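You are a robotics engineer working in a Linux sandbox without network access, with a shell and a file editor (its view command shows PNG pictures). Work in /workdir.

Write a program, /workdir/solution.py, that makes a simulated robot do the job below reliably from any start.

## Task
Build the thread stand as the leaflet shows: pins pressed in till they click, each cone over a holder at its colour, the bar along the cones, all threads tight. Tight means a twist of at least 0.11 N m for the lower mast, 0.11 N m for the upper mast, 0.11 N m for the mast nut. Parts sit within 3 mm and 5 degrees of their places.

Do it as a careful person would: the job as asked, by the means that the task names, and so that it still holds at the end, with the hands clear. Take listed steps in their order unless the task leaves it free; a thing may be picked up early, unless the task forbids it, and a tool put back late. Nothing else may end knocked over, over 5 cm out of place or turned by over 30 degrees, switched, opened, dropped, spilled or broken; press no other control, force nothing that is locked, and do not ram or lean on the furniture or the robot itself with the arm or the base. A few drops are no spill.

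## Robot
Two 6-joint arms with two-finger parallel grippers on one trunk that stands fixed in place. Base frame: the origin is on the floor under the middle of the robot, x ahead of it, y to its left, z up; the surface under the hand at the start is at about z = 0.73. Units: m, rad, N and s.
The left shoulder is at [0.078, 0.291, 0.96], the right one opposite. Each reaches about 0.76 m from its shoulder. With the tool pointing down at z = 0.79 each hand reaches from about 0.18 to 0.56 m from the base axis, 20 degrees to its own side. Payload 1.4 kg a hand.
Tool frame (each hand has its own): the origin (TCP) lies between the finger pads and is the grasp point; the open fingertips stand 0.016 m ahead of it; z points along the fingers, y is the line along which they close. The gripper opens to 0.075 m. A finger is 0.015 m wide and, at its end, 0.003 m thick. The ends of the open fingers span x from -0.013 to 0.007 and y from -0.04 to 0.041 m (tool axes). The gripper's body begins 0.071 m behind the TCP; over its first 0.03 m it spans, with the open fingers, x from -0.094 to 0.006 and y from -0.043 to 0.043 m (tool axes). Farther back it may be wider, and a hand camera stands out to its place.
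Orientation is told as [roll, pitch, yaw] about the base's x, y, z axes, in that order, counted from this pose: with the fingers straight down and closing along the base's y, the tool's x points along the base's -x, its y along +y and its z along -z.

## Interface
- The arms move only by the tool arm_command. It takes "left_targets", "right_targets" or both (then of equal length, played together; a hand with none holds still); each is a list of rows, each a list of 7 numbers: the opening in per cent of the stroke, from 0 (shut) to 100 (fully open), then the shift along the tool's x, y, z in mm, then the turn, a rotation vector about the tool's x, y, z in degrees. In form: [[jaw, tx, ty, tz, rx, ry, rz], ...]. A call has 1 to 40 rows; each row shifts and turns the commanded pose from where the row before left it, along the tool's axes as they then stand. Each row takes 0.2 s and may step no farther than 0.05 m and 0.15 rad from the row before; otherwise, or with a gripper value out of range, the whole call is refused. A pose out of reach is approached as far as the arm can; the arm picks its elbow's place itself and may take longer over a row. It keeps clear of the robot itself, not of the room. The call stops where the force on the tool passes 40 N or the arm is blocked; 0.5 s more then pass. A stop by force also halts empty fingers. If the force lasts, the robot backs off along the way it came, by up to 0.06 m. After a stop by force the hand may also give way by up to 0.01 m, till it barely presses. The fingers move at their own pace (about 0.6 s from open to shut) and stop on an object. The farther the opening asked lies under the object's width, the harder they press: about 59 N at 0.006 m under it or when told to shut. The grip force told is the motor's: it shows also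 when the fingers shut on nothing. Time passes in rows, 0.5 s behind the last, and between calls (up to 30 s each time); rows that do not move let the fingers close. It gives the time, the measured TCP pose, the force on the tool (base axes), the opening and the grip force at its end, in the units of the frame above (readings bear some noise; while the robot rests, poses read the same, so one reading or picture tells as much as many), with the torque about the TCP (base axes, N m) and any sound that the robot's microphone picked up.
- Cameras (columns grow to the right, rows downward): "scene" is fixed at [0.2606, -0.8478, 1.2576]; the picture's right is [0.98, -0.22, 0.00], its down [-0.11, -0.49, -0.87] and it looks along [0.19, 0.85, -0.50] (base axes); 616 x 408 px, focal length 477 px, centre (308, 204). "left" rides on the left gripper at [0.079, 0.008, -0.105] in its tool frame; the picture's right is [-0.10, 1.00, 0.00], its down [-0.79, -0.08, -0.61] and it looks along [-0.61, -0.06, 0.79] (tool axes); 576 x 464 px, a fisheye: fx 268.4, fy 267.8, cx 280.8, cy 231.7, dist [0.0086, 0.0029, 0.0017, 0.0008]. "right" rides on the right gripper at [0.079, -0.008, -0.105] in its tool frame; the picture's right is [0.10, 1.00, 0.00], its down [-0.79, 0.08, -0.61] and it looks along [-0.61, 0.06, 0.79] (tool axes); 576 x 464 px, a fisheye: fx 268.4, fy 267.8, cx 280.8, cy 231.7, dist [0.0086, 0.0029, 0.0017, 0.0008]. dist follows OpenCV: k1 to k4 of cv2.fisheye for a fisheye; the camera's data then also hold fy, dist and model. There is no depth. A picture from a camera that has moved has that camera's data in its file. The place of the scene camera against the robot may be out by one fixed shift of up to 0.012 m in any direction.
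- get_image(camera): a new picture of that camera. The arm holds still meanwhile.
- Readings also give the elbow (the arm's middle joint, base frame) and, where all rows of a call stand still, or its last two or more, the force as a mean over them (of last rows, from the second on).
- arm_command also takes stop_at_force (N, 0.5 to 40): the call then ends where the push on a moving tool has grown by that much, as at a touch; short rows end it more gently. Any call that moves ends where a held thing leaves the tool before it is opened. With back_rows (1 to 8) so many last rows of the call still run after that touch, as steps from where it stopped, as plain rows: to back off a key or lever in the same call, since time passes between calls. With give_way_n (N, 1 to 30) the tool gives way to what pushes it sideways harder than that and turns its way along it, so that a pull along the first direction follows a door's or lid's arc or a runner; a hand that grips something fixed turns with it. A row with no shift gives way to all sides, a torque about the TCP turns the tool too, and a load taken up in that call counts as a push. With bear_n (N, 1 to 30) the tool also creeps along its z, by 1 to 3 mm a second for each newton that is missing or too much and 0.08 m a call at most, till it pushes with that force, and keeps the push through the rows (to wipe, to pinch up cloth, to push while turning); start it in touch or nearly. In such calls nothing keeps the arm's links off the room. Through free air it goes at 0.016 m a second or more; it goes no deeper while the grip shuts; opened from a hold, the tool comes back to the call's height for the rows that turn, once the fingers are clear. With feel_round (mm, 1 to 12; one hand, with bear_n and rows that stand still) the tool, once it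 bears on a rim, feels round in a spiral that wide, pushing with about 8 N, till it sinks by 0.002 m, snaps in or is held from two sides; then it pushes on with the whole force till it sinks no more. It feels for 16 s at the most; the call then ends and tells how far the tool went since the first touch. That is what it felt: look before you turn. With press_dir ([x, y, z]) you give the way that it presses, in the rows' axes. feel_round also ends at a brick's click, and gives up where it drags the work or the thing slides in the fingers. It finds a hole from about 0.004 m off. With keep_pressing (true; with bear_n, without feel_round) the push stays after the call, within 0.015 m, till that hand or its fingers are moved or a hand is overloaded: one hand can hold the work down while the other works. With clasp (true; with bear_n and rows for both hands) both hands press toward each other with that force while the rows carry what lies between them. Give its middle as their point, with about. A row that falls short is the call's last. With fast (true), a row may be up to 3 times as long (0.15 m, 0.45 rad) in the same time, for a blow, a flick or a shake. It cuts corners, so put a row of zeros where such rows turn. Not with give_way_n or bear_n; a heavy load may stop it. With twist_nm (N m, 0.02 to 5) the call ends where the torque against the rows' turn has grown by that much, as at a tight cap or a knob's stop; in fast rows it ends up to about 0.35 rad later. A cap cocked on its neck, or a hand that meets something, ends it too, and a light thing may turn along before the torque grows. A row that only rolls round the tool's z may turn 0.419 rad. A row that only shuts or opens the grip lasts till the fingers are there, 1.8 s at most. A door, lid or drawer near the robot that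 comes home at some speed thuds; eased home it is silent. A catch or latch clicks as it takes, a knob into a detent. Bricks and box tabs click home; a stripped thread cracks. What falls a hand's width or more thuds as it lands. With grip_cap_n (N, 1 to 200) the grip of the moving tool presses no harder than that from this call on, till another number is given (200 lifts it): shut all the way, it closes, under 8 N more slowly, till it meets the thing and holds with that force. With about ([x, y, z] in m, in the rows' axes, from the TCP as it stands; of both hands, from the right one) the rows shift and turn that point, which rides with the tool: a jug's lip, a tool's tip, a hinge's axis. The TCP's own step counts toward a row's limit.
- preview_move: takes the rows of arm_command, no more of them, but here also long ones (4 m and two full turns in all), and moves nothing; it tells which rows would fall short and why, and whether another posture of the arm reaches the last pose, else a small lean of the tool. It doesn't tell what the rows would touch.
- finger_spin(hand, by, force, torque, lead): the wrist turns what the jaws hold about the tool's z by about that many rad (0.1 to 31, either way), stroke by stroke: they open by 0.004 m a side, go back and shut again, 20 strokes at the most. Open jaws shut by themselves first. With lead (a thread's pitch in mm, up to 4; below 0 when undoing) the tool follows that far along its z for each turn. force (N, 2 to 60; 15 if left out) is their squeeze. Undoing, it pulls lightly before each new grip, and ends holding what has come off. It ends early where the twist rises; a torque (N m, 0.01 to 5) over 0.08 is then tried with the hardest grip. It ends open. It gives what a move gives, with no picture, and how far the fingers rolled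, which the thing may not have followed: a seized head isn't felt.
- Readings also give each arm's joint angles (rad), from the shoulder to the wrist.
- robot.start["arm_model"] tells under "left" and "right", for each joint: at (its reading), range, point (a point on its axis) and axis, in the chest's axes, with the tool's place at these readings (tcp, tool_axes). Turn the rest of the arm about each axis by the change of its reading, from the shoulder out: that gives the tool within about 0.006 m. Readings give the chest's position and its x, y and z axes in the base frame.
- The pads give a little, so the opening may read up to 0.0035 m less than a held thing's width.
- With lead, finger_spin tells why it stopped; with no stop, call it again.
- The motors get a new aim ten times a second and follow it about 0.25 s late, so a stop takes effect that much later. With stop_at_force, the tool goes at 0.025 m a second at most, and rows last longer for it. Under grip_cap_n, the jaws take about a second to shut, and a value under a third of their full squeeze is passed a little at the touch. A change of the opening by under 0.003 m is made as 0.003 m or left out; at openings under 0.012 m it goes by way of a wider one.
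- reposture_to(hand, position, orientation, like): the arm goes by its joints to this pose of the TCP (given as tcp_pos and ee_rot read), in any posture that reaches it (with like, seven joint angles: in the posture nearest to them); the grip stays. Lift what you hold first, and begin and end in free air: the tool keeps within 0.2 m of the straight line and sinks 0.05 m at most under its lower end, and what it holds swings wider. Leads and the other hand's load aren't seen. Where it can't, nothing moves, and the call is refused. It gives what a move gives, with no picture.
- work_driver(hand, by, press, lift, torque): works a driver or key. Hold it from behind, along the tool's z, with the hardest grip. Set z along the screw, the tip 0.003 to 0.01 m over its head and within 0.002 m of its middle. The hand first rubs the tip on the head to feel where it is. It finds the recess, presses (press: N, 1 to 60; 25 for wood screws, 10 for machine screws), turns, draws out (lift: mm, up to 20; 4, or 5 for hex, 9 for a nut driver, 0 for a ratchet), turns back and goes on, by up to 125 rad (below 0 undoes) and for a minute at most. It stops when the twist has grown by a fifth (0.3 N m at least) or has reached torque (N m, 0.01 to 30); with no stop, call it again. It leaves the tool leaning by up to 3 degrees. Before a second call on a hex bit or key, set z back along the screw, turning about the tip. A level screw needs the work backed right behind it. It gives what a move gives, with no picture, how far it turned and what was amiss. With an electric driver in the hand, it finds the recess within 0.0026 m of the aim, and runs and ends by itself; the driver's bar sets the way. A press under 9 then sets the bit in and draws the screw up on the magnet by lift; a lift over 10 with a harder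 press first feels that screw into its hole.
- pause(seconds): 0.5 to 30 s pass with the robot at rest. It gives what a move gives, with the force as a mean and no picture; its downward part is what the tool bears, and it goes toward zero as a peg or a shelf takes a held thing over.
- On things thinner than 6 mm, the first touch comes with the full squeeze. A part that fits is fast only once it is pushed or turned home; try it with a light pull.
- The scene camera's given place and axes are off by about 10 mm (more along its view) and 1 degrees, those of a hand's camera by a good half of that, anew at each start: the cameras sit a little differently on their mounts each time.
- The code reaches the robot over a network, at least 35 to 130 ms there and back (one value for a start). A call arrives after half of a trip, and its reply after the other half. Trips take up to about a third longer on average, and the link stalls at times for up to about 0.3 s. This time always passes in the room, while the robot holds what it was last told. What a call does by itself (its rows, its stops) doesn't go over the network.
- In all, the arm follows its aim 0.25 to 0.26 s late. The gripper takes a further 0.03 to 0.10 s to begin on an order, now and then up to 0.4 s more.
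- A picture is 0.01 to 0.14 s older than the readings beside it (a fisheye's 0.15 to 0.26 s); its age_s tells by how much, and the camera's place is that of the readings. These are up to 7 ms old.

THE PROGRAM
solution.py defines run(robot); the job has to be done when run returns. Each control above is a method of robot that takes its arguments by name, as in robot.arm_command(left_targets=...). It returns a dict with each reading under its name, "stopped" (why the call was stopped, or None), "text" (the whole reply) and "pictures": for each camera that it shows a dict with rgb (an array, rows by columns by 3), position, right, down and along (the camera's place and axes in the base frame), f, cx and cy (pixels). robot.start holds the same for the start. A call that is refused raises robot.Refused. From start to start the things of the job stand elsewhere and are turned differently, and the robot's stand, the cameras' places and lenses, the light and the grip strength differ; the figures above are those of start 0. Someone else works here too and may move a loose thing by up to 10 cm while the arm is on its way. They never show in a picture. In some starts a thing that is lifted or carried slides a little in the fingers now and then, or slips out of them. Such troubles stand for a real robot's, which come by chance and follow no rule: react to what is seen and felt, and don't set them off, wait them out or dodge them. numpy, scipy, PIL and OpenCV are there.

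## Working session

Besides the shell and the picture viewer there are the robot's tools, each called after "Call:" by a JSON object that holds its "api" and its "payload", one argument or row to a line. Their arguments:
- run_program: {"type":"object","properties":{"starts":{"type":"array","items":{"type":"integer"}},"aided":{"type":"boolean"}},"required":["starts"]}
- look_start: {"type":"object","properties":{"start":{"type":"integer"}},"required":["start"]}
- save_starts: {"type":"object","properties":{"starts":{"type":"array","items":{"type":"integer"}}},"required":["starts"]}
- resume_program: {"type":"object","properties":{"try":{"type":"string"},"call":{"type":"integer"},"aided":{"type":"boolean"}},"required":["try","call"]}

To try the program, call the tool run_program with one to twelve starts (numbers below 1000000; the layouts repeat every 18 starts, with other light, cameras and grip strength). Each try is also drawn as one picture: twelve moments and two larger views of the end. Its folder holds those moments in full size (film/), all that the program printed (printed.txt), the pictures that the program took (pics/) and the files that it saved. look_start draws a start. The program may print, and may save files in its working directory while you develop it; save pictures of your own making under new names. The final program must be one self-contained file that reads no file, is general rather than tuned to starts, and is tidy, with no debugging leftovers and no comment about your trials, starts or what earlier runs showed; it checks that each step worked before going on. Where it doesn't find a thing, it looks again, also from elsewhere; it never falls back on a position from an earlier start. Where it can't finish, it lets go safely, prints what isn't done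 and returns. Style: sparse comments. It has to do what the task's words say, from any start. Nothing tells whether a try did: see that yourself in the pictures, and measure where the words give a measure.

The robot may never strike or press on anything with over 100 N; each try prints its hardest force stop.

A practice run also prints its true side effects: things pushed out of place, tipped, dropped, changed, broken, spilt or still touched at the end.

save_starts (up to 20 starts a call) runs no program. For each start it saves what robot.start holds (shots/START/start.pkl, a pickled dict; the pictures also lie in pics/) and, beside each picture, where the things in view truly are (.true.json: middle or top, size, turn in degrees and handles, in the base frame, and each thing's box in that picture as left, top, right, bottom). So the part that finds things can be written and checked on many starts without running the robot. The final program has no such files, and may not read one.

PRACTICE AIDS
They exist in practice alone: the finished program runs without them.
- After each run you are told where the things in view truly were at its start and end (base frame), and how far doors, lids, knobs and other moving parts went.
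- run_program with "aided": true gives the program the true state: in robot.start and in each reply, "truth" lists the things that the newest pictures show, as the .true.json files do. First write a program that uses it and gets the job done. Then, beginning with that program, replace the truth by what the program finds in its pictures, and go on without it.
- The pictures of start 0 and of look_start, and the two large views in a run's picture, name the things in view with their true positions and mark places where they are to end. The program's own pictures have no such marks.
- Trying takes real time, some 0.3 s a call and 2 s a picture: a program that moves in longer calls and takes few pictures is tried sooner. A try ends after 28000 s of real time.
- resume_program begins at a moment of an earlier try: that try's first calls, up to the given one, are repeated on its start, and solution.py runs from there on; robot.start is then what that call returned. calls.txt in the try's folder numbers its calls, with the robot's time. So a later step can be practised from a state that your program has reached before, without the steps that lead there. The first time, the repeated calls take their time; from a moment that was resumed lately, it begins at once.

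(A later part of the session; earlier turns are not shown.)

```bash
cd /workdir && cat src/40_arm.py src/50_plan.py
```

```text
# ---------------------------------------------------------------- the arms

STROKE = 0.075
STRAIGHT = 0.3
REACH = np.array([0.5, 0.45, 0.4, 0.22, 0.18, 0.1])
STIFFNESS = np.array([80, 80, 80, 10, 10, 10])
APEX = np.array([(0.0036, -0.0404, 0.016), (0.0036, 0.0404, 0.016)])


class Calibration:
    """Where a hand and its camera truly are, given the joint readings."""
    # joint offsets, sag under gravity, play of the first two joints, arm's foot, flange, camera
    SIGMA = np.r_[[0.015] * 3, [0.035] * 3, 0.0005, 0.001, 0.002, 0.0005, 0.002, [0.003] * 3, [0.015] * 3,
                  [0.0006] * 3, [0.004] * 3, [0.005] * 3, [0.009] * 3]
    MEAN = np.r_[[0] * 6, 0.0005, 0.001, 0.001, 0.002, 0.005, [0] * 18]

    def __init__(self, kin, lens, mount):
        self.kin, self.lens, self.nominal, self.tips = kin, lens, mount, None
        self.set(self.MEAN)

    def set(self, x):
        self.x = x
        self.foot = shift(*self.kin.foot) @ twist(x[11:17]) @ shift(*-self.kin.foot)
        self.flange, self.mount = twist(x[17:23]), self.nominal @ twist(x[23:29])

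    def terms(self, q, way):
        """How the first eleven parameters turn each joint."""
        T, P, A = self.kin.chain(q)
        weights = [(1.5, (P[1] + P[2]) / 2), (1.0, (P[2] + P[3]) / 2), (1.55, (P[4] + T[:3, 3]) * 0.5)]
        load = [sum(9.81 * m * (A[j, 1] * (c - P[j])[0] - A[j, 0] * (c - P[j])[1]) for m, c in weights[j - 1:])
                for j in (1, 2, 3)]
        M = np.eye(6, 11)
        M[[1, 2, 3], [6, 7, 8]] = load
        M[0, 9], M[1, 10] = -way, math.tanh(load[0] / 0.3)
        return M

    def tool(self, q, way=0.0):
        return self.foot @ self.kin.fk(q + self.terms(q, way) @ self.x[:11]) @ self.flange

    def camera(self, q, way):
        """The camera's pose, and how it moves with the parameters (a twist in the base frame)."""
        M = self.terms(q, way)
        T, P, A = self.kin.chain(q + M @ self.x[:11])
        T = self.foot @ T @ self.flange
        J = np.hstack([np.vstack([np.cross(P, A).T, A.T]) @ M, adjoint(shift(*self.kin.foot)),
                       adjoint(T), adjoint(T @ self.mount)])
        return T @ self.mount, J


def calibrate(arms, sightings):
    """Fits the arms' errors to their fingertips and to sightings of the base; those of a group saw it in one place."""
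    groups = sorted({s.group for s in sightings})
    places = {s.group: s.view.T @ s.seen for s in sightings}
    places = {g: flat(*T[:2, 3], yaw_of(T)) for g, T in places.items()}
    n = len(Calibration.SIGMA)
    for _ in range(8):
        size = n * len(arms) + 3 * len(groups)
        H, b = np.eye(size), np.zeros(size)
        for k, arm in enumerate(arms):
            cal, own = arm.cal, np.arange(n) + n * k
            H[own, own] = cal.SIGMA ** -2
            b[own] = (cal.MEAN - cal.x) / cal.SIGMA ** 2
            if cal.tips is not None:
                pixels = [cal.lens.pixels(tf(inv(cal.mount @ twist(d)), APEX)).ravel()
                          for d in np.vstack([np.zeros(6), 1e-5 * np.eye(6)])]
                J = (np.array(pixels[1:]) - pixels[0]).T / 1e-5
                H[np.ix_(own[23:], own[23:])] += J.T @ J / 0.5 ** 2
                b[own[23:]] += J.T @ (cal.tips.ravel() - pixels[0]) / 0.5 ** 2
        for s in sightings:
            arm, B = s.view.arm, places[s.group]
            camera, J = arm.cal.camera(s.view.q, s.view.way)
            r = untwist(inv(s.seen) @ inv(camera) @ B)
            J = np.hstack([adjoint(inv(B)) @ J, -np.eye(6)[:, [0, 1, 5]]])
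            own = np.r_[np.arange(n) + n * arms.index(arm), np.arange(3) + n * len(arms) + 3 * groups.index(s.group)]
            s.misfit = r @ s.weight @ r
            W = s.weight / (1 + s.misfit / 20)
            H[np.ix_(own, own)] += J.T @ W @ J
            b[own] += J.T @ W @ r
        step = np.linalg.solve(H, b)
        for k, arm in enumerate(arms):
            arm.cal.set(arm.cal.x + step[n * k:n * k + n])
        for g, move in zip(groups, step[n * len(arms):].reshape(-1, 3)):
            places[g] = places[g] @ flat(*move, z=0)
    return places


class Sighting:
    """Where the base lay in one picture."""

    def __init__(self, view, fit, group):
        self.view, self.seen, self.group, self.misfit = view, inv(view.T) @ fit.T, group, 0.0
        cov = 2 * np.linalg.inv(fit.info + np.eye(6)) + camera_doubt(view, fit.T, 0.0006, 0.002)
        self.weight = np.linalg.inv(cov)


class Arm:
    def __init__(self, robot, name):
        start = robot.start
        self.robot, self.name = robot, name
        self.kin = Kinematics(start["arm_model"][name], np.array(start["chest position"]))
        self.q, self.way = self.kin.q0, 0.0
        self.read(start)
        lens = View(start["pictures"][name])
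        self.cal = Calibration(self.kin, lens, inv(self.reading) @ lens.T)
        self.command, self.adrift, self.jaw = self.reading, True, STROKE
        self.lag = np.array([[4, 10, 8, 6, 8, 7], [-4, -11, -7, -8, -7, -6]]) / 1000
        self.held, self.grip = None, None

    def read(self, reply):
        def get(key):
            return np.array(reply[f"{self.name}_{key}"])
        self.reading = pose(Rot.from_euler("xyz", get("ee_rot")).as_matrix() @ DOWN, get("tcp_pos"))
        q, coarse = self.kin.ik(self.reading), get("joint angles")[[0, 1, 3, 4, 5, 6]]
        if q is None or np.abs(q - coarse).max() > 0.01:
            q = coarse
        self.way = float(np.clip(self.way + (q[0] - self.q[0]) / 0.002, -1, 1))
        self.q, self.force, self.moment = q, get("contact_force"), get("moment")
        self.width, self.squeeze = float(get("grip_width")), float(get("grip_force"))
        self.text, self.stopped = reply["text"], reply["stopped"]

    @property
    def T(self):
        return self.cal.tool(self.q, self.way)

    def bearing(self, p):
        return math.atan2(p[1] - self.kin.foot[1], p[0] - self.kin.foot[0])

    def span(self, p):
        return norm((p - self.kin.foot)[:2])

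    def balls(self, Q, width=None, load=True):
        """Spheres that fill the arm, the hand and what it holds, for some postures."""
        Q = np.atleast_2d(Q)
        T, P, _ = self.kin.chain(Q + self.cal.terms(Q[len(Q) // 2], 0) @ self.cal.x[:11])
        hand = hand_balls(max(self.width, self.jaw) if width is None else width, self.cal.mount)
        if self.held and load:
            hand = np.vstack([hand, np.c_[tf(self.grip, self.held.shape.balls[:, :3]), self.held.shape.balls[:, 3]]])
        links = [(P[:, j] + s * (P[:, j + 1] - P[:, j]))[:, None] for j, parts in ((1, 4), (2, 6), (3, 2))
                 for s in np.arange(1, parts + 1) / parts]
        X = np.concatenate([*links, hand[:, :3] @ T[:, :3, :3].transpose(0, 2, 1) + T[:, None, :3, 3]], 1)
        return tf(self.cal.foot, X), np.r_[[0.045] * len(links), hand[:, 3]]

    def solve(self, T, margin=0.03):
        """The joint readings at which the hand truly has the pose T."""
        aim = T
        for _ in range(3):
            q = self.kin.ik(aim)
            if q is None:
                if aim is not T:
                    return None
                aim = self.reading @ inv(self.T) @ T
                continue
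            aim = T @ inv(self.cal.tool(q, self.way)) @ self.kin.fk(q)
        return self.kin.ik(aim, margin)

    def play(self, poses, jaws=None, **options):
        """Commands these poses, a row each. Tells whether all rows ran."""
        jaws = [self.jaw] * len(poses) if jaws is None else jaws
        for first in range(0, len(poses), 40):
            part, rows = poses[first:first + 40], []
            for before, T, jaw in zip([self.command] + part, part, jaws[first:]):
                step = untwist(inv(before) @ T)
                rows.append([float(np.clip(jaw / STROKE * 100, 0, 100)), *map(float, step[:3] * 1000),
                             *map(float, step[3:] / DEG)])
            try:
                self.read(self.robot.arm_command(**{self.name + "_targets": rows}, **options))
            except self.robot.Refused as refusal:
                raise Trouble(f"a move of the {self.name} arm was refused: {refusal}") from refusal
            self.command, self.jaw = T, jaw
            ran, lost = not self.stopped and "out of reach" not in self.text, "left the tool" in self.text
            if not ran:
                self.command, self.adrift = self.reading, True
                if "now the measured one" not in self.text and not lost:
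                    self.realign()
            if lost:
                self.read(self.robot.pause(seconds=0.5))
            if self.held and not self.jaw and self.width < 0.0035:
                name, self.held = self.held.name, None
                raise Trouble(f"the {name} slipped out of the {self.name} hand")
            if not ran:
                return False
        return True

    def holds(self, shape):
        return -0.0065 < self.width - HOLDS[shape].across < 0.003 + 0.007 * (shape in (CONE, HOLDER))

    def realign(self):
        """Makes the robot's aim known again: rows count from it, and a stop leaves it only near the reading."""
        T = self.reading
        angles = Rot.from_matrix(T[:3, :3] @ DOWN).as_euler("xyz")
        try:
            self.read(self.robot.reposture_to(hand=self.name, position=T[:3, 3].tolist(), orientation=angles.tolist(),
                                              like=np.insert(self.q, 2, 0).tolist()))
            self.command, self.adrift = T, False
        except self.robot.Refused:
            rows = [[self.jaw / STROKE * 100, 0, 0, -0.5, 0, 0, 0]] * 4
            self.read(self.robot.arm_command(**{self.name + "_targets": rows}, stop_at_force=0.5))
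            self.command = self.reading
            dev_note(self, "reposture refused")  #dev

    def steps(self, waypoints, pace):
        """Postures from the present one through the waypoints, a row apart, easing out at the end."""
        path = [self.q]
        for q in waypoints:
            T = self.kin.fk(np.linspace(path[-1], q, 9))
            moves = np.array([untwist(inv(a) @ b) for a, b in zip(T, T[1:])])
            size = 8 * max(norm(moves[:, :3], axis=1).max() / pace, norm(moves[:, 3:], axis=1).max() / min(0.135, 5 * pace))
            path += list(np.linspace(path[-1], q, int(size) + 2)[1:]) + [q] * int(size > 3 and q is not waypoints[-1])
        last = path.pop()
        if np.abs(last - path[-1]) @ REACH > 0.006:
            path += [path[-1] + share * (last - path[-1]) for share in (0.55, 0.85)]
        return np.array(path + [last])

    def lead(self, path, slack=0.002):
        """The commands for a path: each joint that has to move is led by what friction holds it back."""
        rest = self.lag.mean(0)
        commands, way = [], np.zeros(6)
        for k in range(1, len(path)):
            ahead = path[min(k + 1, len(path) - 1)] - path[k - 1]
            far = np.abs(path[-1] - path[0]) + np.ptp(path, axis=0) > 2 * slack
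            way = np.where(far & (np.abs(ahead) > 1e-4), np.sign(ahead), way)
            commands.append(path[k] + np.where(way > 0, self.lag[0], np.where(way < 0, self.lag[1], rest)))
        return np.array(commands), way

    def rows_to(self, commands):
        poses = [self.command]
        low = np.maximum(self.kin.limit[:, 0] + 0.005, [-9, -9, STRAIGHT, -9, -9, -9])
        for T in self.kin.fk(np.clip(commands, low, self.kin.limit[:, 1] - 0.005)):
            step = untwist(inv(poses[-1]) @ T)
            n = int(max(norm(step[:3]) / 0.049, norm(step[3:]) / 0.148)) + 1
            poses += [poses[-1] @ twist(step * k / n) for k in range(1, n)] + [T]
        return poses[1:]

    def follow(self, waypoints, pace=0.035, learn=True, push=None, **options):
        """Moves through some postures. push is a point of the tool and a force that it exerts meanwhile."""
        path = self.steps(waypoints, pace)
        commands, way = self.lead(path)
        if push:
            commands += [self.strain(q, *push) for q in path[1:]]
        poses = self.rows_to(commands)
        ran = self.play(poses + poses[-1:], **options)
        dev_lag(self, path, commands, way, ran, learn and not push)  #dev
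        if ran and learn and not push:
            lag = commands[-1] - self.q
            for side, sign in enumerate((1, -1)):
                seen = (way == sign) & (np.abs(self.q - path[0]) > 0.002)
                stuck = (way == sign) & ~seen
                self.lag[side] += np.where(seen, 0.5 * (lag - self.lag[side]), np.where(stuck, 0.0015 * sign, 0))
            self.lag = np.clip(self.lag, -0.04, 0.04)
        return ran

    def postures(self, poses):
        path = [self.solve(T, 0.01) for T in poses]
        if any(q is None for q in path):
            raise Trouble(f"a move is out of the {self.name} arm's reach")
        return path

    def slide(self, T, pace=0.012, **options):
        """Moves the hand in a straight line."""
        start = self.T
        step = untwist(inv(start) @ T)
        n = int(max(norm(step[:3]) / 0.02, norm(step[3:]) / 0.1)) + 1
        return self.follow(self.postures([start @ twist(step * k / n) for k in range(1, n + 1)]), pace, **options)

    def settle(self, T, tolerance=0.001, point=(0, 0, 0), tries=6, upright=0.4):
        """Nudges the joints till a point of the tool is where the pose T puts it; height counts less."""
        goal, scale = tf(T, point), np.array([1, 1, upright, 0.06, 0.06, 0.04])
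        for attempt in range(tries + 1):
            now = self.T
            error = np.r_[goal - tf(now, point), untwist(T @ inv(now))[3:]] * scale
            if norm(error) < tolerance or attempt == tries:
                break
            _, P, A = self.kin.chain(self.q)
            J = np.vstack([np.cross(A, tf(now, point) - P).T, A.T]) * scale[:, None]
            best = (np.inf, None)
            for mask in range(1, 64):
                use = np.array([mask >> j & 1 for j in range(6)], bool)
                dq = np.zeros(6)
                dq[use] = np.linalg.lstsq(J[:, use], error, rcond=None)[0]
                cost = norm(error - J @ dq) ** 2 + norm(J[:, use] * 0.0025) ** 2
                if cost < best[0] and np.abs(dq[use]).min() > 0.002 and np.abs(dq).max() < 0.15:
                    best = (cost, dq)
            if best[1] is None or not self.follow([self.q + best[1]]):
                break
        return norm(error)

    def strain(self, q, point, force):
        """How far the commands have to lie beyond q for a point of the tool to exert this force."""
        T, P, A = self.kin.chain(q)
        return np.cross(A, tf(T, point) - P) @ force / STIFFNESS

    def bear(self, T, point, force, rows=3):
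        """Exerts a force at the pose T without the soft joints giving way sideways."""
        q = self.postures([T])[0]
        goal = q + self.lag.mean(0) + self.strain(q, point, force)
        start = self.kin.ik(self.command)
        return self.play(self.rows_to([*np.linspace(goal if start is None else start, goal, rows + 1)[1:], goal]))

    def set_jaw(self, width):
        """Takes the push off the joints, then opens or shuts the fingers."""
        poses = self.rows_to([self.q + self.lag.mean(0)] * 2)
        self.play(poses + poses[-1:] * 2, [self.jaw] * len(poses) + [width] * 2)
# ---------------------------------------------------------------- keeping clear

CHEST = [Thing("slab", Block(0.335, 0.87, 0, 0.14), flat(0, 0)), Thing("pole", Block(0.12, 0.08, 0, 0.7), flat(0, 0))]
# The work area: a wall may stand to its left, other things to its right, and the leaflet leans back from its far end.
Bounds = namedtuple("Bounds", "left right far")


def apart(moving, still):
    """How far each sphere of an arm, in each of its postures, is from the other arm."""
    (X, r), ([Y], s) = moving, still
    return (np.sqrt(np.maximum((X ** 2).sum(-1)[..., None] + (Y ** 2).sum(-1) - 2 * X @ Y.T, 0)) - s).min(-1) - r


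class Room:
    """What one arm has to keep clear of."""

    def __init__(self, arm, other, things, bounds, width=None, load=True):
        self.arm, self.bounds, self.width, self.load = arm, bounds, width, load
        self.things = CHEST + [t for t in things if t is not arm.held and (not other or t is not other.held)]
        self.solids, self.other = Solids(self.things), other.balls(other.q) if other else None

    def plus(self, things):
        self.things = self.things + things
        self.solids = Solids(self.things)
        return self

    def clearance(self, Q):
        X, r = self.arm.balls(Q, self.width, self.load)
        gap = X[..., 2] - TABLE
        low = (gap < 0.34) | (X[..., 0] < 0.15)
        gap[low] = np.minimum(gap[low], self.solids.distance(X[low]))
        left, right, far = self.bounds
        beside = np.maximum(X[..., 1] - right, X[..., 2] - TABLE - 0.28)
        behind = np.maximum(0.8 * (far - X[..., 0]) + 0.58 * (X[..., 2] - TABLE), X[..., 2] - TABLE - 0.28)
        gap = np.min([gap, left - X[..., 1], beside, behind], axis=0)
        own = np.concatenate([X[:, :3], np.tile(self.arm.kin.foot + np.outer([0, 0.04], UP), (len(X), 1, 1))], 1)
        gap[:, 12:] = np.minimum(gap[:, 12:], norm(X[:, 12:, None] - own[:, None], axis=-1).min(-1) - 0.055)
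        if self.other:
            gap = np.minimum(gap, apart((X, 0), self.other) - 0.035)
        return (gap - r).min(-1)

    def above(self, q):
        """Some postures that lift the hand from where q has it."""
        T = self.arm.kin.fk(q)
        out = unit(T[:3, 3] * (1, 1, 0) - self.arm.kin.foot * (1, 1, 0))
        for rise, back in ((0.03, 0), (0.07, 0), (0.13, 0), (0.2, 0.03), (0.03, 0.06), (0.1, 0.08), (0.2, 0.12)):
            for tip in (0, 0.15, 0.3, 0.5):
                lifted = self.arm.kin.ik(pose(rotv(np.cross(out, UP) * tip) @ T[:3, :3],
                                              T[:3, 3] + rise * UP - back * out), 0.05)
                if lifted is not None:
                    yield lifted
                    break

    def route(self, goal, margin=0.025):
        """Waypoints to a posture, or None."""
        kin, rng = self.arm.kin, np.random.default_rng(1)
        ends = np.array([self.arm.q, goal])
        tips, given = kin.fk(ends)[:, :3, 3], self.clearance(ends) - 0.002

        def free(a, b):
            Q = np.linspace(a, b, int(np.abs(a - b) @ REACH / 0.012) + 2)
            away = norm(kin.fk(Q)[:, None, :3, 3] - tips, axis=-1)
            need = np.minimum((given + 0.12 * away).min(1), margin)
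            return all(np.all(self.clearance(Q[k::4]) >= need[k::4]) for k in range(min(4, len(Q))))

        if free(*ends):
            return [goal]
        nodes = [*ends, *self.above(ends[0]), *self.above(goal)]
        for _ in range(40):
            p = tips[0] + rng.random() * (tips[1] - tips[0]) + rng.normal(0, 0.07, 3)
            p[2] = rng.uniform(0.95, 1.2)
            q = kin.ik(tool_pose(p, self.arm.bearing(p) + rng.normal(0, 0.4), rng.uniform(0.2, 1.1)), 0.05)
            nodes += [] if q is None else [q]
        nodes = np.array(nodes)
        nodes = nodes[(np.arange(len(nodes)) < 2) | (self.clearance(nodes) > min(given.min(), margin))]
        cost, checked = np.abs(nodes[:, None] - nodes) @ REACH + 0.1, {(0, 1): False}
        cost[0, 1] = cost[1, 0] = 0
        for _ in range(150):
            before = dijkstra(cost, indices=0, return_predecessors=True)[1]
            if before[1] < 0:
                return None
            path = [1]
            while path[0]:
                path.insert(0, before[path[0]])
            for a, b in zip(path, path[1:]):
                if (a, b) not in checked:
                    checked[a, b] = checked[b, a] = free(nodes[a], nodes[b])
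                if not checked[a, b]:
                    cost[a, b] = cost[b, a] = 0
                    break
            else:
                return list(nodes[path[1:]])
        return None
```

```bash
cd /workdir && cat src/60_job.py
```

```text
# ---------------------------------------------------------------- moving and looking

# Where a hand goes for an overview: x, y to its own side, z, heading to its own side, tilt.
SURVEY = ((0.27, 0.12, 1.01, -0.1, 0.05), (0.4, 0.12, 1.05, -0.1, 0.55), (0.39, 0.33, 1.05, 0.05, 0.5),
          (0.28, 0.33, 1.02, 0.25, 0.05))
# Where it rests: x, z, tilt.
RESTS = ((0.33, 1.03, 0.4), (0.35, 1.15, 0.7), (0.35, 1.3, 1.1))
UNSEEN = Thing("unseen parts", Block(0.7, 1.3, 0, 0.15), flat(0.52, 0))


class Worker:
    def __init__(self, robot):
        self.robot = robot
        self.arms = self.left, self.right = Arm(robot, "left"), Arm(robot, "right")
        self.base = Thing("cone stand base", Base(), flat(0.6, 0, math.pi / 2))
        self.things, self.sightings, self.ground, self.pending, self.unsure = [], [], None, None, True
        self.attempt, self.site, self.emptied = 0, None, set()
        X, r = self.left.balls(self.left.q)
        self.bounds = Bounds(max(0.47, (X[0, :, 1] + r).max() + 0.01), -0.6, 0.55)

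    def other(self, arm):
        return self.right if arm is self.left else self.left

    def room(self, arm, but=(), alone=False, **hand):
        things = [t for t in self.things if t not in but] + [UNSEEN] * self.unsure
        return Room(arm, None if alone else self.other(arm), things, self.bounds, **hand)

    def go(self, arm, q):
        if arm.adrift:
            arm.realign()
        route = None if q is None else self.room(arm).route(q)
        if route is None:
            raise Trouble(f"the {arm.name} hand has no free way")
        if not arm.follow(route, 0.025 if arm.held else 0.04):
            raise Trouble(f"the {arm.name} arm was stopped on its way")

    def rest(self, arm, spare=None):
        """Parks an arm; higher up if the other one needs room for the posture spare."""
        side = np.sign(arm.kin.foot[1])
        for x, z, tilt in RESTS:
            q = arm.solve(tool_pose((x, 0.35 * side, z + 0.02 * bool(arm.held)), 0.15 * side, tilt))
            if spare is None or apart(arm.balls(q), self.other(arm).balls(spare)).min() > 0.09:
                break
        if np.abs(q - arm.q).max() > 0.1:
            self.go(arm, q)

    def visit(self, arm, T):
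        """Takes a hand to the pose T, with the other one out of its way."""
        q = arm.solve(T)
        self.rest(self.other(arm), q)
        self.go(arm, q)

    def look(self, arm):
        view = View(self.robot.get_image(camera=arm.name)["pictures"][arm.name])
        view.arm, view.q, view.way = arm, arm.q, arm.way
        view.hands = [(a, a.q, a.way, a.width, a.held, a.grip) for a in self.arms]
        for a in self.arms:
            if a.held:
                a.held.T = a.T @ a.grip
        self.cover(view)
        return view

    def cover(self, view):
        """Poses a view by the newest calibration, and notes what hides what in it."""
        view.T, view.covers = view.arm.cal.tool(view.q, view.way) @ view.arm.cal.mount, []
        places = {thing: thing.T for thing in self.things}
        for arm, q, way, width, held, grip in view.hands:
            view.cover("hand", arm.cal.tool(q, way), finger_slices(width))
            if held:
                places[held] = arm.cal.tool(q, way) @ grip
        for thing, T in places.items():
            view.cover(thing, T, thing.shape.slices)

    def survey(self, offset=0.0):
        """Pictures of the whole work area from high up."""
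        views = []
        for arm in self.arms:
            if arm.held:
                continue
            self.rest(self.other(arm))
            side, arm.jaw = np.sign(arm.kin.foot[1]), STROKE
            for x, y, z, heading, tilt in SURVEY:
                for lift in (0, 0.06):
                    p = (x + offset / 2 - lift, (y - offset) * side, z + lift)
                    q = arm.solve(tool_pose(p, (heading + 3 * offset) * side, tilt + lift))
                    if q is not None and self.room(arm).clearance(q)[0] > 0.03:
                        self.go(arm, q)
                        views.append(self.look(arm))
                        break
        return views

    def vantage(self, arm, thing, liking):
        """A posture with a free, slanting view of a thing; liking rates the bearing of the line of sight."""
        rng, room, other = np.random.default_rng(2), self.room(arm), self.other(arm)
        X = tf(thing.T, np.outer([0.05, 0.3, 0.55], thing.shape.height * UP))
        solids = Solids([t for t in self.things if t is not thing and (t.seat is None or norm((t.p - thing.p)[:2]) > 0.01)])
        hand, radii = other.balls(other.q, load=False)
        options = []
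        for _ in range(400):
            way, slope = arm.bearing(thing.p) + rng.uniform(-1.2, 1.2), rng.uniform(0.55, 1.1)
            distance, above, aside = rng.uniform(0.2, 0.32), rng.uniform(0.3, 0.6), rng.uniform(-0.5, 0.5)
            merit = liking(way) + 0.6 * slope - 2.5 * distance - 0.2 * abs(aside) - 0.2 * abs(way - arm.bearing(thing.p))
            eye = X[1] - distance * rotv([0, 0, way]) @ (math.sin(slope), 0, -math.cos(slope))
            T = tool_pose((0, 0, 0), way + aside, slope - 0.66 + above)
            options.append((merit, eye, shift(*(eye - tf(T, arm.cal.mount[:3, 3]))) @ T))
        for _, eye, T in sorted(options, key=lambda option: -option[0]):
            q = arm.solve(T, 0.1)
            rays = np.linspace(X, np.tile(eye, (3, 1)), 25)[3:].reshape(-1, 3)
            if q is not None and room.clearance(q)[0] > 0.03 and solids.distance(rays).min() > 0.003 \
                    and (norm(rays[:, None] - hand[0], axis=-1) - radii).min() > 0 and room.route(q):
                return q
        return None

    def refit(self, thing, view, slack=0.003, turn=0.02, doubt=1.0):
        """Fits a resting thing near where it is held to be; the base is fitted with what is fast in it."""
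        things = [thing] + [t for t in self.things if thing is self.base and t.seat is not None and t.shape in FAST]
        cov = level_spread(thing.T, slack, 0.0002, 0.001, turn)
        return Fit([view], things, thing.T, cov + camera_doubt(view, thing.T, 0.001 * doubt, 0.004 * doubt))

    def move_base(self, T):
        self.base.T = flat(*T[:2, 3], yaw_of(T))
        for thing in self.things:
            if thing.seat is not None:
                thing.T = self.base.T @ thing.seat

    def spot_base(self, view):
        """The base's fits, either way round, in a view whose pose is only roughly known."""
        for _, T in itertools.islice(standing([view], bare_table([view]), self.base.shape, "plate"), 1):
            for yaw in (0, math.pi):
                guess = flat(*T[:2, 3], yaw_of(T) % math.pi + yaw)
                for scale in (1, 0.7, 0.4):
                    ray = np.r_[unit(tf(inv(guess), view.T[:3, 3])), 0, 0, 0]
                    cov = spread(0.012, 0.004, 0.002, 0.04, 0.035, 0.03) + np.outer(ray, ray) * 0.03 ** 2
                    fit = Fit([view], [self.base], guess, cov * scale ** 2)
                    guess = fit.T
                yield fit
        view.forget()

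    def find_base(self):
        """Finds the base in an overview and takes a first measure of the arms' errors from it."""
        for offset in (0, 0.07, -0.05):
            self.things = []
            found = [(view, fits) for view in self.survey(offset) for fits in [list(self.spot_base(view))] if fits]
            way = int(np.argmax([sum(fits[k].score ** 4 * fits[k].count for _, fits in found) for k in (0, 1)]))
            dev_note(self, "base", " ".join("%s%.2f/%.2f" % (v.arm.name[0], f[way].score, f[1 - way].score) for v, f in found))  #dev
            found = [(view, fits[way]) for view, fits in found if fits[way].score > 0.6 and fits[way].count > 150]
            if {view.arm for view, _ in found} == set(self.arms):
                break
        else:
            raise Trouble("the base isn't in sight")
        for view, fit in found:
            self.base.T = fit.T
        self.base.shape.order = label_order([(view, fit.T) for view, fit in found])
        self.things, self.sightings = [self.base], [Sighting(view, fit, 0) for view, fit in found]
        self.move_base(calibrate(self.arms, self.sightings)[0])
        far = tf(self.base.T, corners(-0.195, 0.195, -0.055, 0.055, 0))[:, 0].max() + 0.04
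        self.bounds = self.bounds._replace(far=max(far, self.bounds.far))

    def calibration_looks(self, arm, count):
        """Postures with the base in view that tell most about the arm's errors."""
        rng, room, found = np.random.default_rng(len(self.sightings)), self.room(arm), []
        for _ in range(500):
            aim = tf(self.base.T, (rng.uniform(-0.1, 0.1), rng.uniform(-0.04, 0.04), PLATE))
            T = tool_pose(aim, arm.bearing(aim) + rng.uniform(-1.4, 1.4), rng.uniform(0, 0.8))
            T = T @ twist([0, 0, 0, rng.uniform(-0.25, 0.25), 0, 0])
            ray = T[:3, :3] @ (-0.4, 0, 0.92)
            T[:3, 3] = aim - ray * (rng.uniform(0.87, 1.0) - aim[2]) / max(-ray[2], 0.45)
            q = arm.solve(T, 0.1) if ray[2] < -0.45 else None
            if q is not None and room.clearance(q)[0] > 0.04:
                camera, J = arm.cal.camera(q, 0)
                found.append((q, np.diag([1000] * 3 + [300] * 3) @ adjoint(inv(camera)) @ J))
        H, chosen = np.diag(Calibration.SIGMA ** -2), []
        for _ in range(min(count, len(found))):
            cov = np.linalg.inv(H)
            q, J = found.pop(int(np.argmax([np.linalg.det(np.eye(6) + J @ cov @ J.T) for _, J in found])))
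            H += J.T @ J
            chosen.append(q)
        while chosen:
            yield chosen.pop(int(np.argmin(np.abs(np.array(chosen) - arm.q) @ REACH)))

    def calibrate(self, count, doubt):
        """Looks at the base from many sides to learn the arms' errors."""
        group, fresh = len(self.sightings), []
        for arm in self.arms:
            self.rest(self.other(arm))
            arm.jaw, views = STROKE, []
            for q in self.calibration_looks(arm, count):
                self.go(arm, q)
                views.append(self.look(arm))
                fit = self.refit(self.base, views[-1], 0.004, doubt=doubt)
                views[-1].forget()
                if fit.score > 0.5 and fit.count > 100:
                    fresh.append(Sighting(views[-1], fit, group))
            if sum(s.view.arm is arm for s in fresh) < 0.6 * count:
                raise Trouble("the base isn't where it was")
            if arm.cal.tips is None:
                arm.cal.tips = fingertips(views)
        place = calibrate(self.arms, self.sightings + fresh)[group]
        dev_note(self, "misfits", np.array([s.misfit for s in self.sightings + fresh]))  #dev
        if np.percentile([s.misfit for s in fresh], 75) > 8:
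            raise Trouble("the base has moved meanwhile")
        self.sightings += fresh
        self.move_base(place)
        self.base.shape.order = label_order([(s.view, s.view.T @ s.seen) for s in self.sightings])

    def count(self, name):
        return sum(t.name == name for t in self.things)

    def admit(self, views, kind, T, slack, slot=None):
        """Adds a thing to those known if its edges show near the pose T; fainter ones do where it is expected."""
        if self.count(kind.name) >= kind.count:
            return
        thing = Thing(kind.name, kind.shape, T)
        thing.slot, expected = slot, kind.paint == "wood" or slot and slot not in self.emptied
        score, found = confirm(views, thing, slack)
        thing.T = rested(found, T)
        core = tf(thing.T, thing.shape.core)
        if kind.paint == "steel":
            painted = evidence(views, core, "dark", None)[0].mean() < 0.4
        else:
            painted = evidence(views, core, kind.paint)[0].mean() > 0.2
        free = all(Solids([t]).distance(core).min() > 0 for t in self.things
                    if t.shape in HOLDS and (t.seat is None or t.shape is thing.shape))
        if slot: dev_note(self, "slot", kind.name, slot, slot in self.emptied, score)  #dev
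        if score > (0.3 if expected else 0.48) and painted and free:
            self.things.append(thing)
            dev_found(self, thing, score)  #dev
            for view in views:
                self.cover(view)

    def list_things(self, views):
        """Finds the racks and the parts that are neither in the stand nor in a hand."""
        racks = [t for t in self.things if t.shape in (PIN_RACK, MAST_RACK)]
        self.things = [t for t in self.things if t is self.base or t.seat is not None or t in (self.left.held, self.right.held)]
        for view in views:
            self.cover(view)
        bare = bare_table(views)
        self.locate_base(views, bare)
        if self.pending and not (self.left.held or self.right.held):
            name, seat = self.pending
            for rise in (0, 0.003, 0.006, 0.009) if KINDS[name].shape in (PIN, *THREADED) else (0,):
                self.admit(views, KINDS[name], self.base.T @ shift(seat.x, AXIS_Y, seat.z + rise), 0.0015)
        for kind in KINDS.values():
            if kind.shape in SLOTS:
                rack, places, foot = SLOTS[kind.shape]
                for T, x in itertools.product([t.T for t in self.things if t.name == rack], places):
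                    self.admit(views, kind, T @ shift(x, 0, foot), 0.003, (rack, x))
            elif self.count(kind.name) < kind.count:
                allowed = Solids(self.things).distance(cells_at(0.005)) > 0.005
                for _, T in itertools.islice(standing(views, bare, kind.shape, kind.paint, allowed), kind.count + 4):
                    self.admit(views, kind, T, 0.007)
            self.things += [t for t in racks if t.name == kind.name and not self.count(t.name)]

    def locate_base(self, views, bare):
        score, T = confirm(views, self.base, 0.004)
        if score < 0.45:
            fast = [t for t in self.things if t.seat is not None]
            for view in views:
                view.covers = [c for c in view.covers if c[1] is not self.base and c[1] not in fast]
            for _, T in itertools.islice(standing(views, bare, self.base.shape, "plate"), 1):
                self.move_base(flat(*T[:2, 3], yaw_of(self.base.T) + wrap(yaw_of(T) - yaw_of(self.base.T), math.pi)))
            for view in views:
                self.cover(view)
            score, T = confirm(views, self.base, 0.01)
        dev_note(self, "base found", score, untwist(inv(self.base.T) @ T) * MM)  #dev
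        if score < 0.35:
            raise Trouble("the base isn't in sight")
        self.move_base(T)
        for view in views:
            self.cover(view)

    def missing(self):
        return [kind.name for kind in KINDS.values() if self.count(kind.name) < kind.count]

    def take_stock(self):
        """Looks where everything is, and again from elsewhere while something is missing."""
        views = []
        for offset in (0, 0.07, -0.05):
            views = views[-8:] + self.survey(offset)
            self.list_things(views)
            dev_note(self, "missing", self.missing())  #dev
            if not self.missing():
                break
        if self.ground is None:
            X = np.vstack([tf(t.T, t.shape.balls[:, :3]) for t in self.things])
            self.ground = cv2.convexHull(np.float32(X[:, :2]))
            self.bounds = Bounds(max(self.bounds.left, X[:, 1].max() + 0.07), min(X[:, 1].min() - 0.08, -0.6),
                                 max(self.bounds.far, X[:, 0].max() + 0.03))
        self.unsure = False

    def check_things(self, view):
        """Makes sure that the view shows no bare table where a thing should be."""
        for thing in self.things:
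            paint = KINDS[thing.name].paint if thing.name in KINDS else None
            if paint not in (None, "steel") and thing.shape is not LOWER and thing.seat is None \
                    and thing not in (self.left.held, self.right.held) and norm(thing.p - view.T[:3, 3]) < 0.45:
                seen, told = evidence([view], tf(thing.T, thing.shape.core), paint, but=[thing])
                if told.sum() >= 2 and seen.sum() / told.sum() < -0.25:
                    raise Trouble(f"the {thing.name} has been moved")
```

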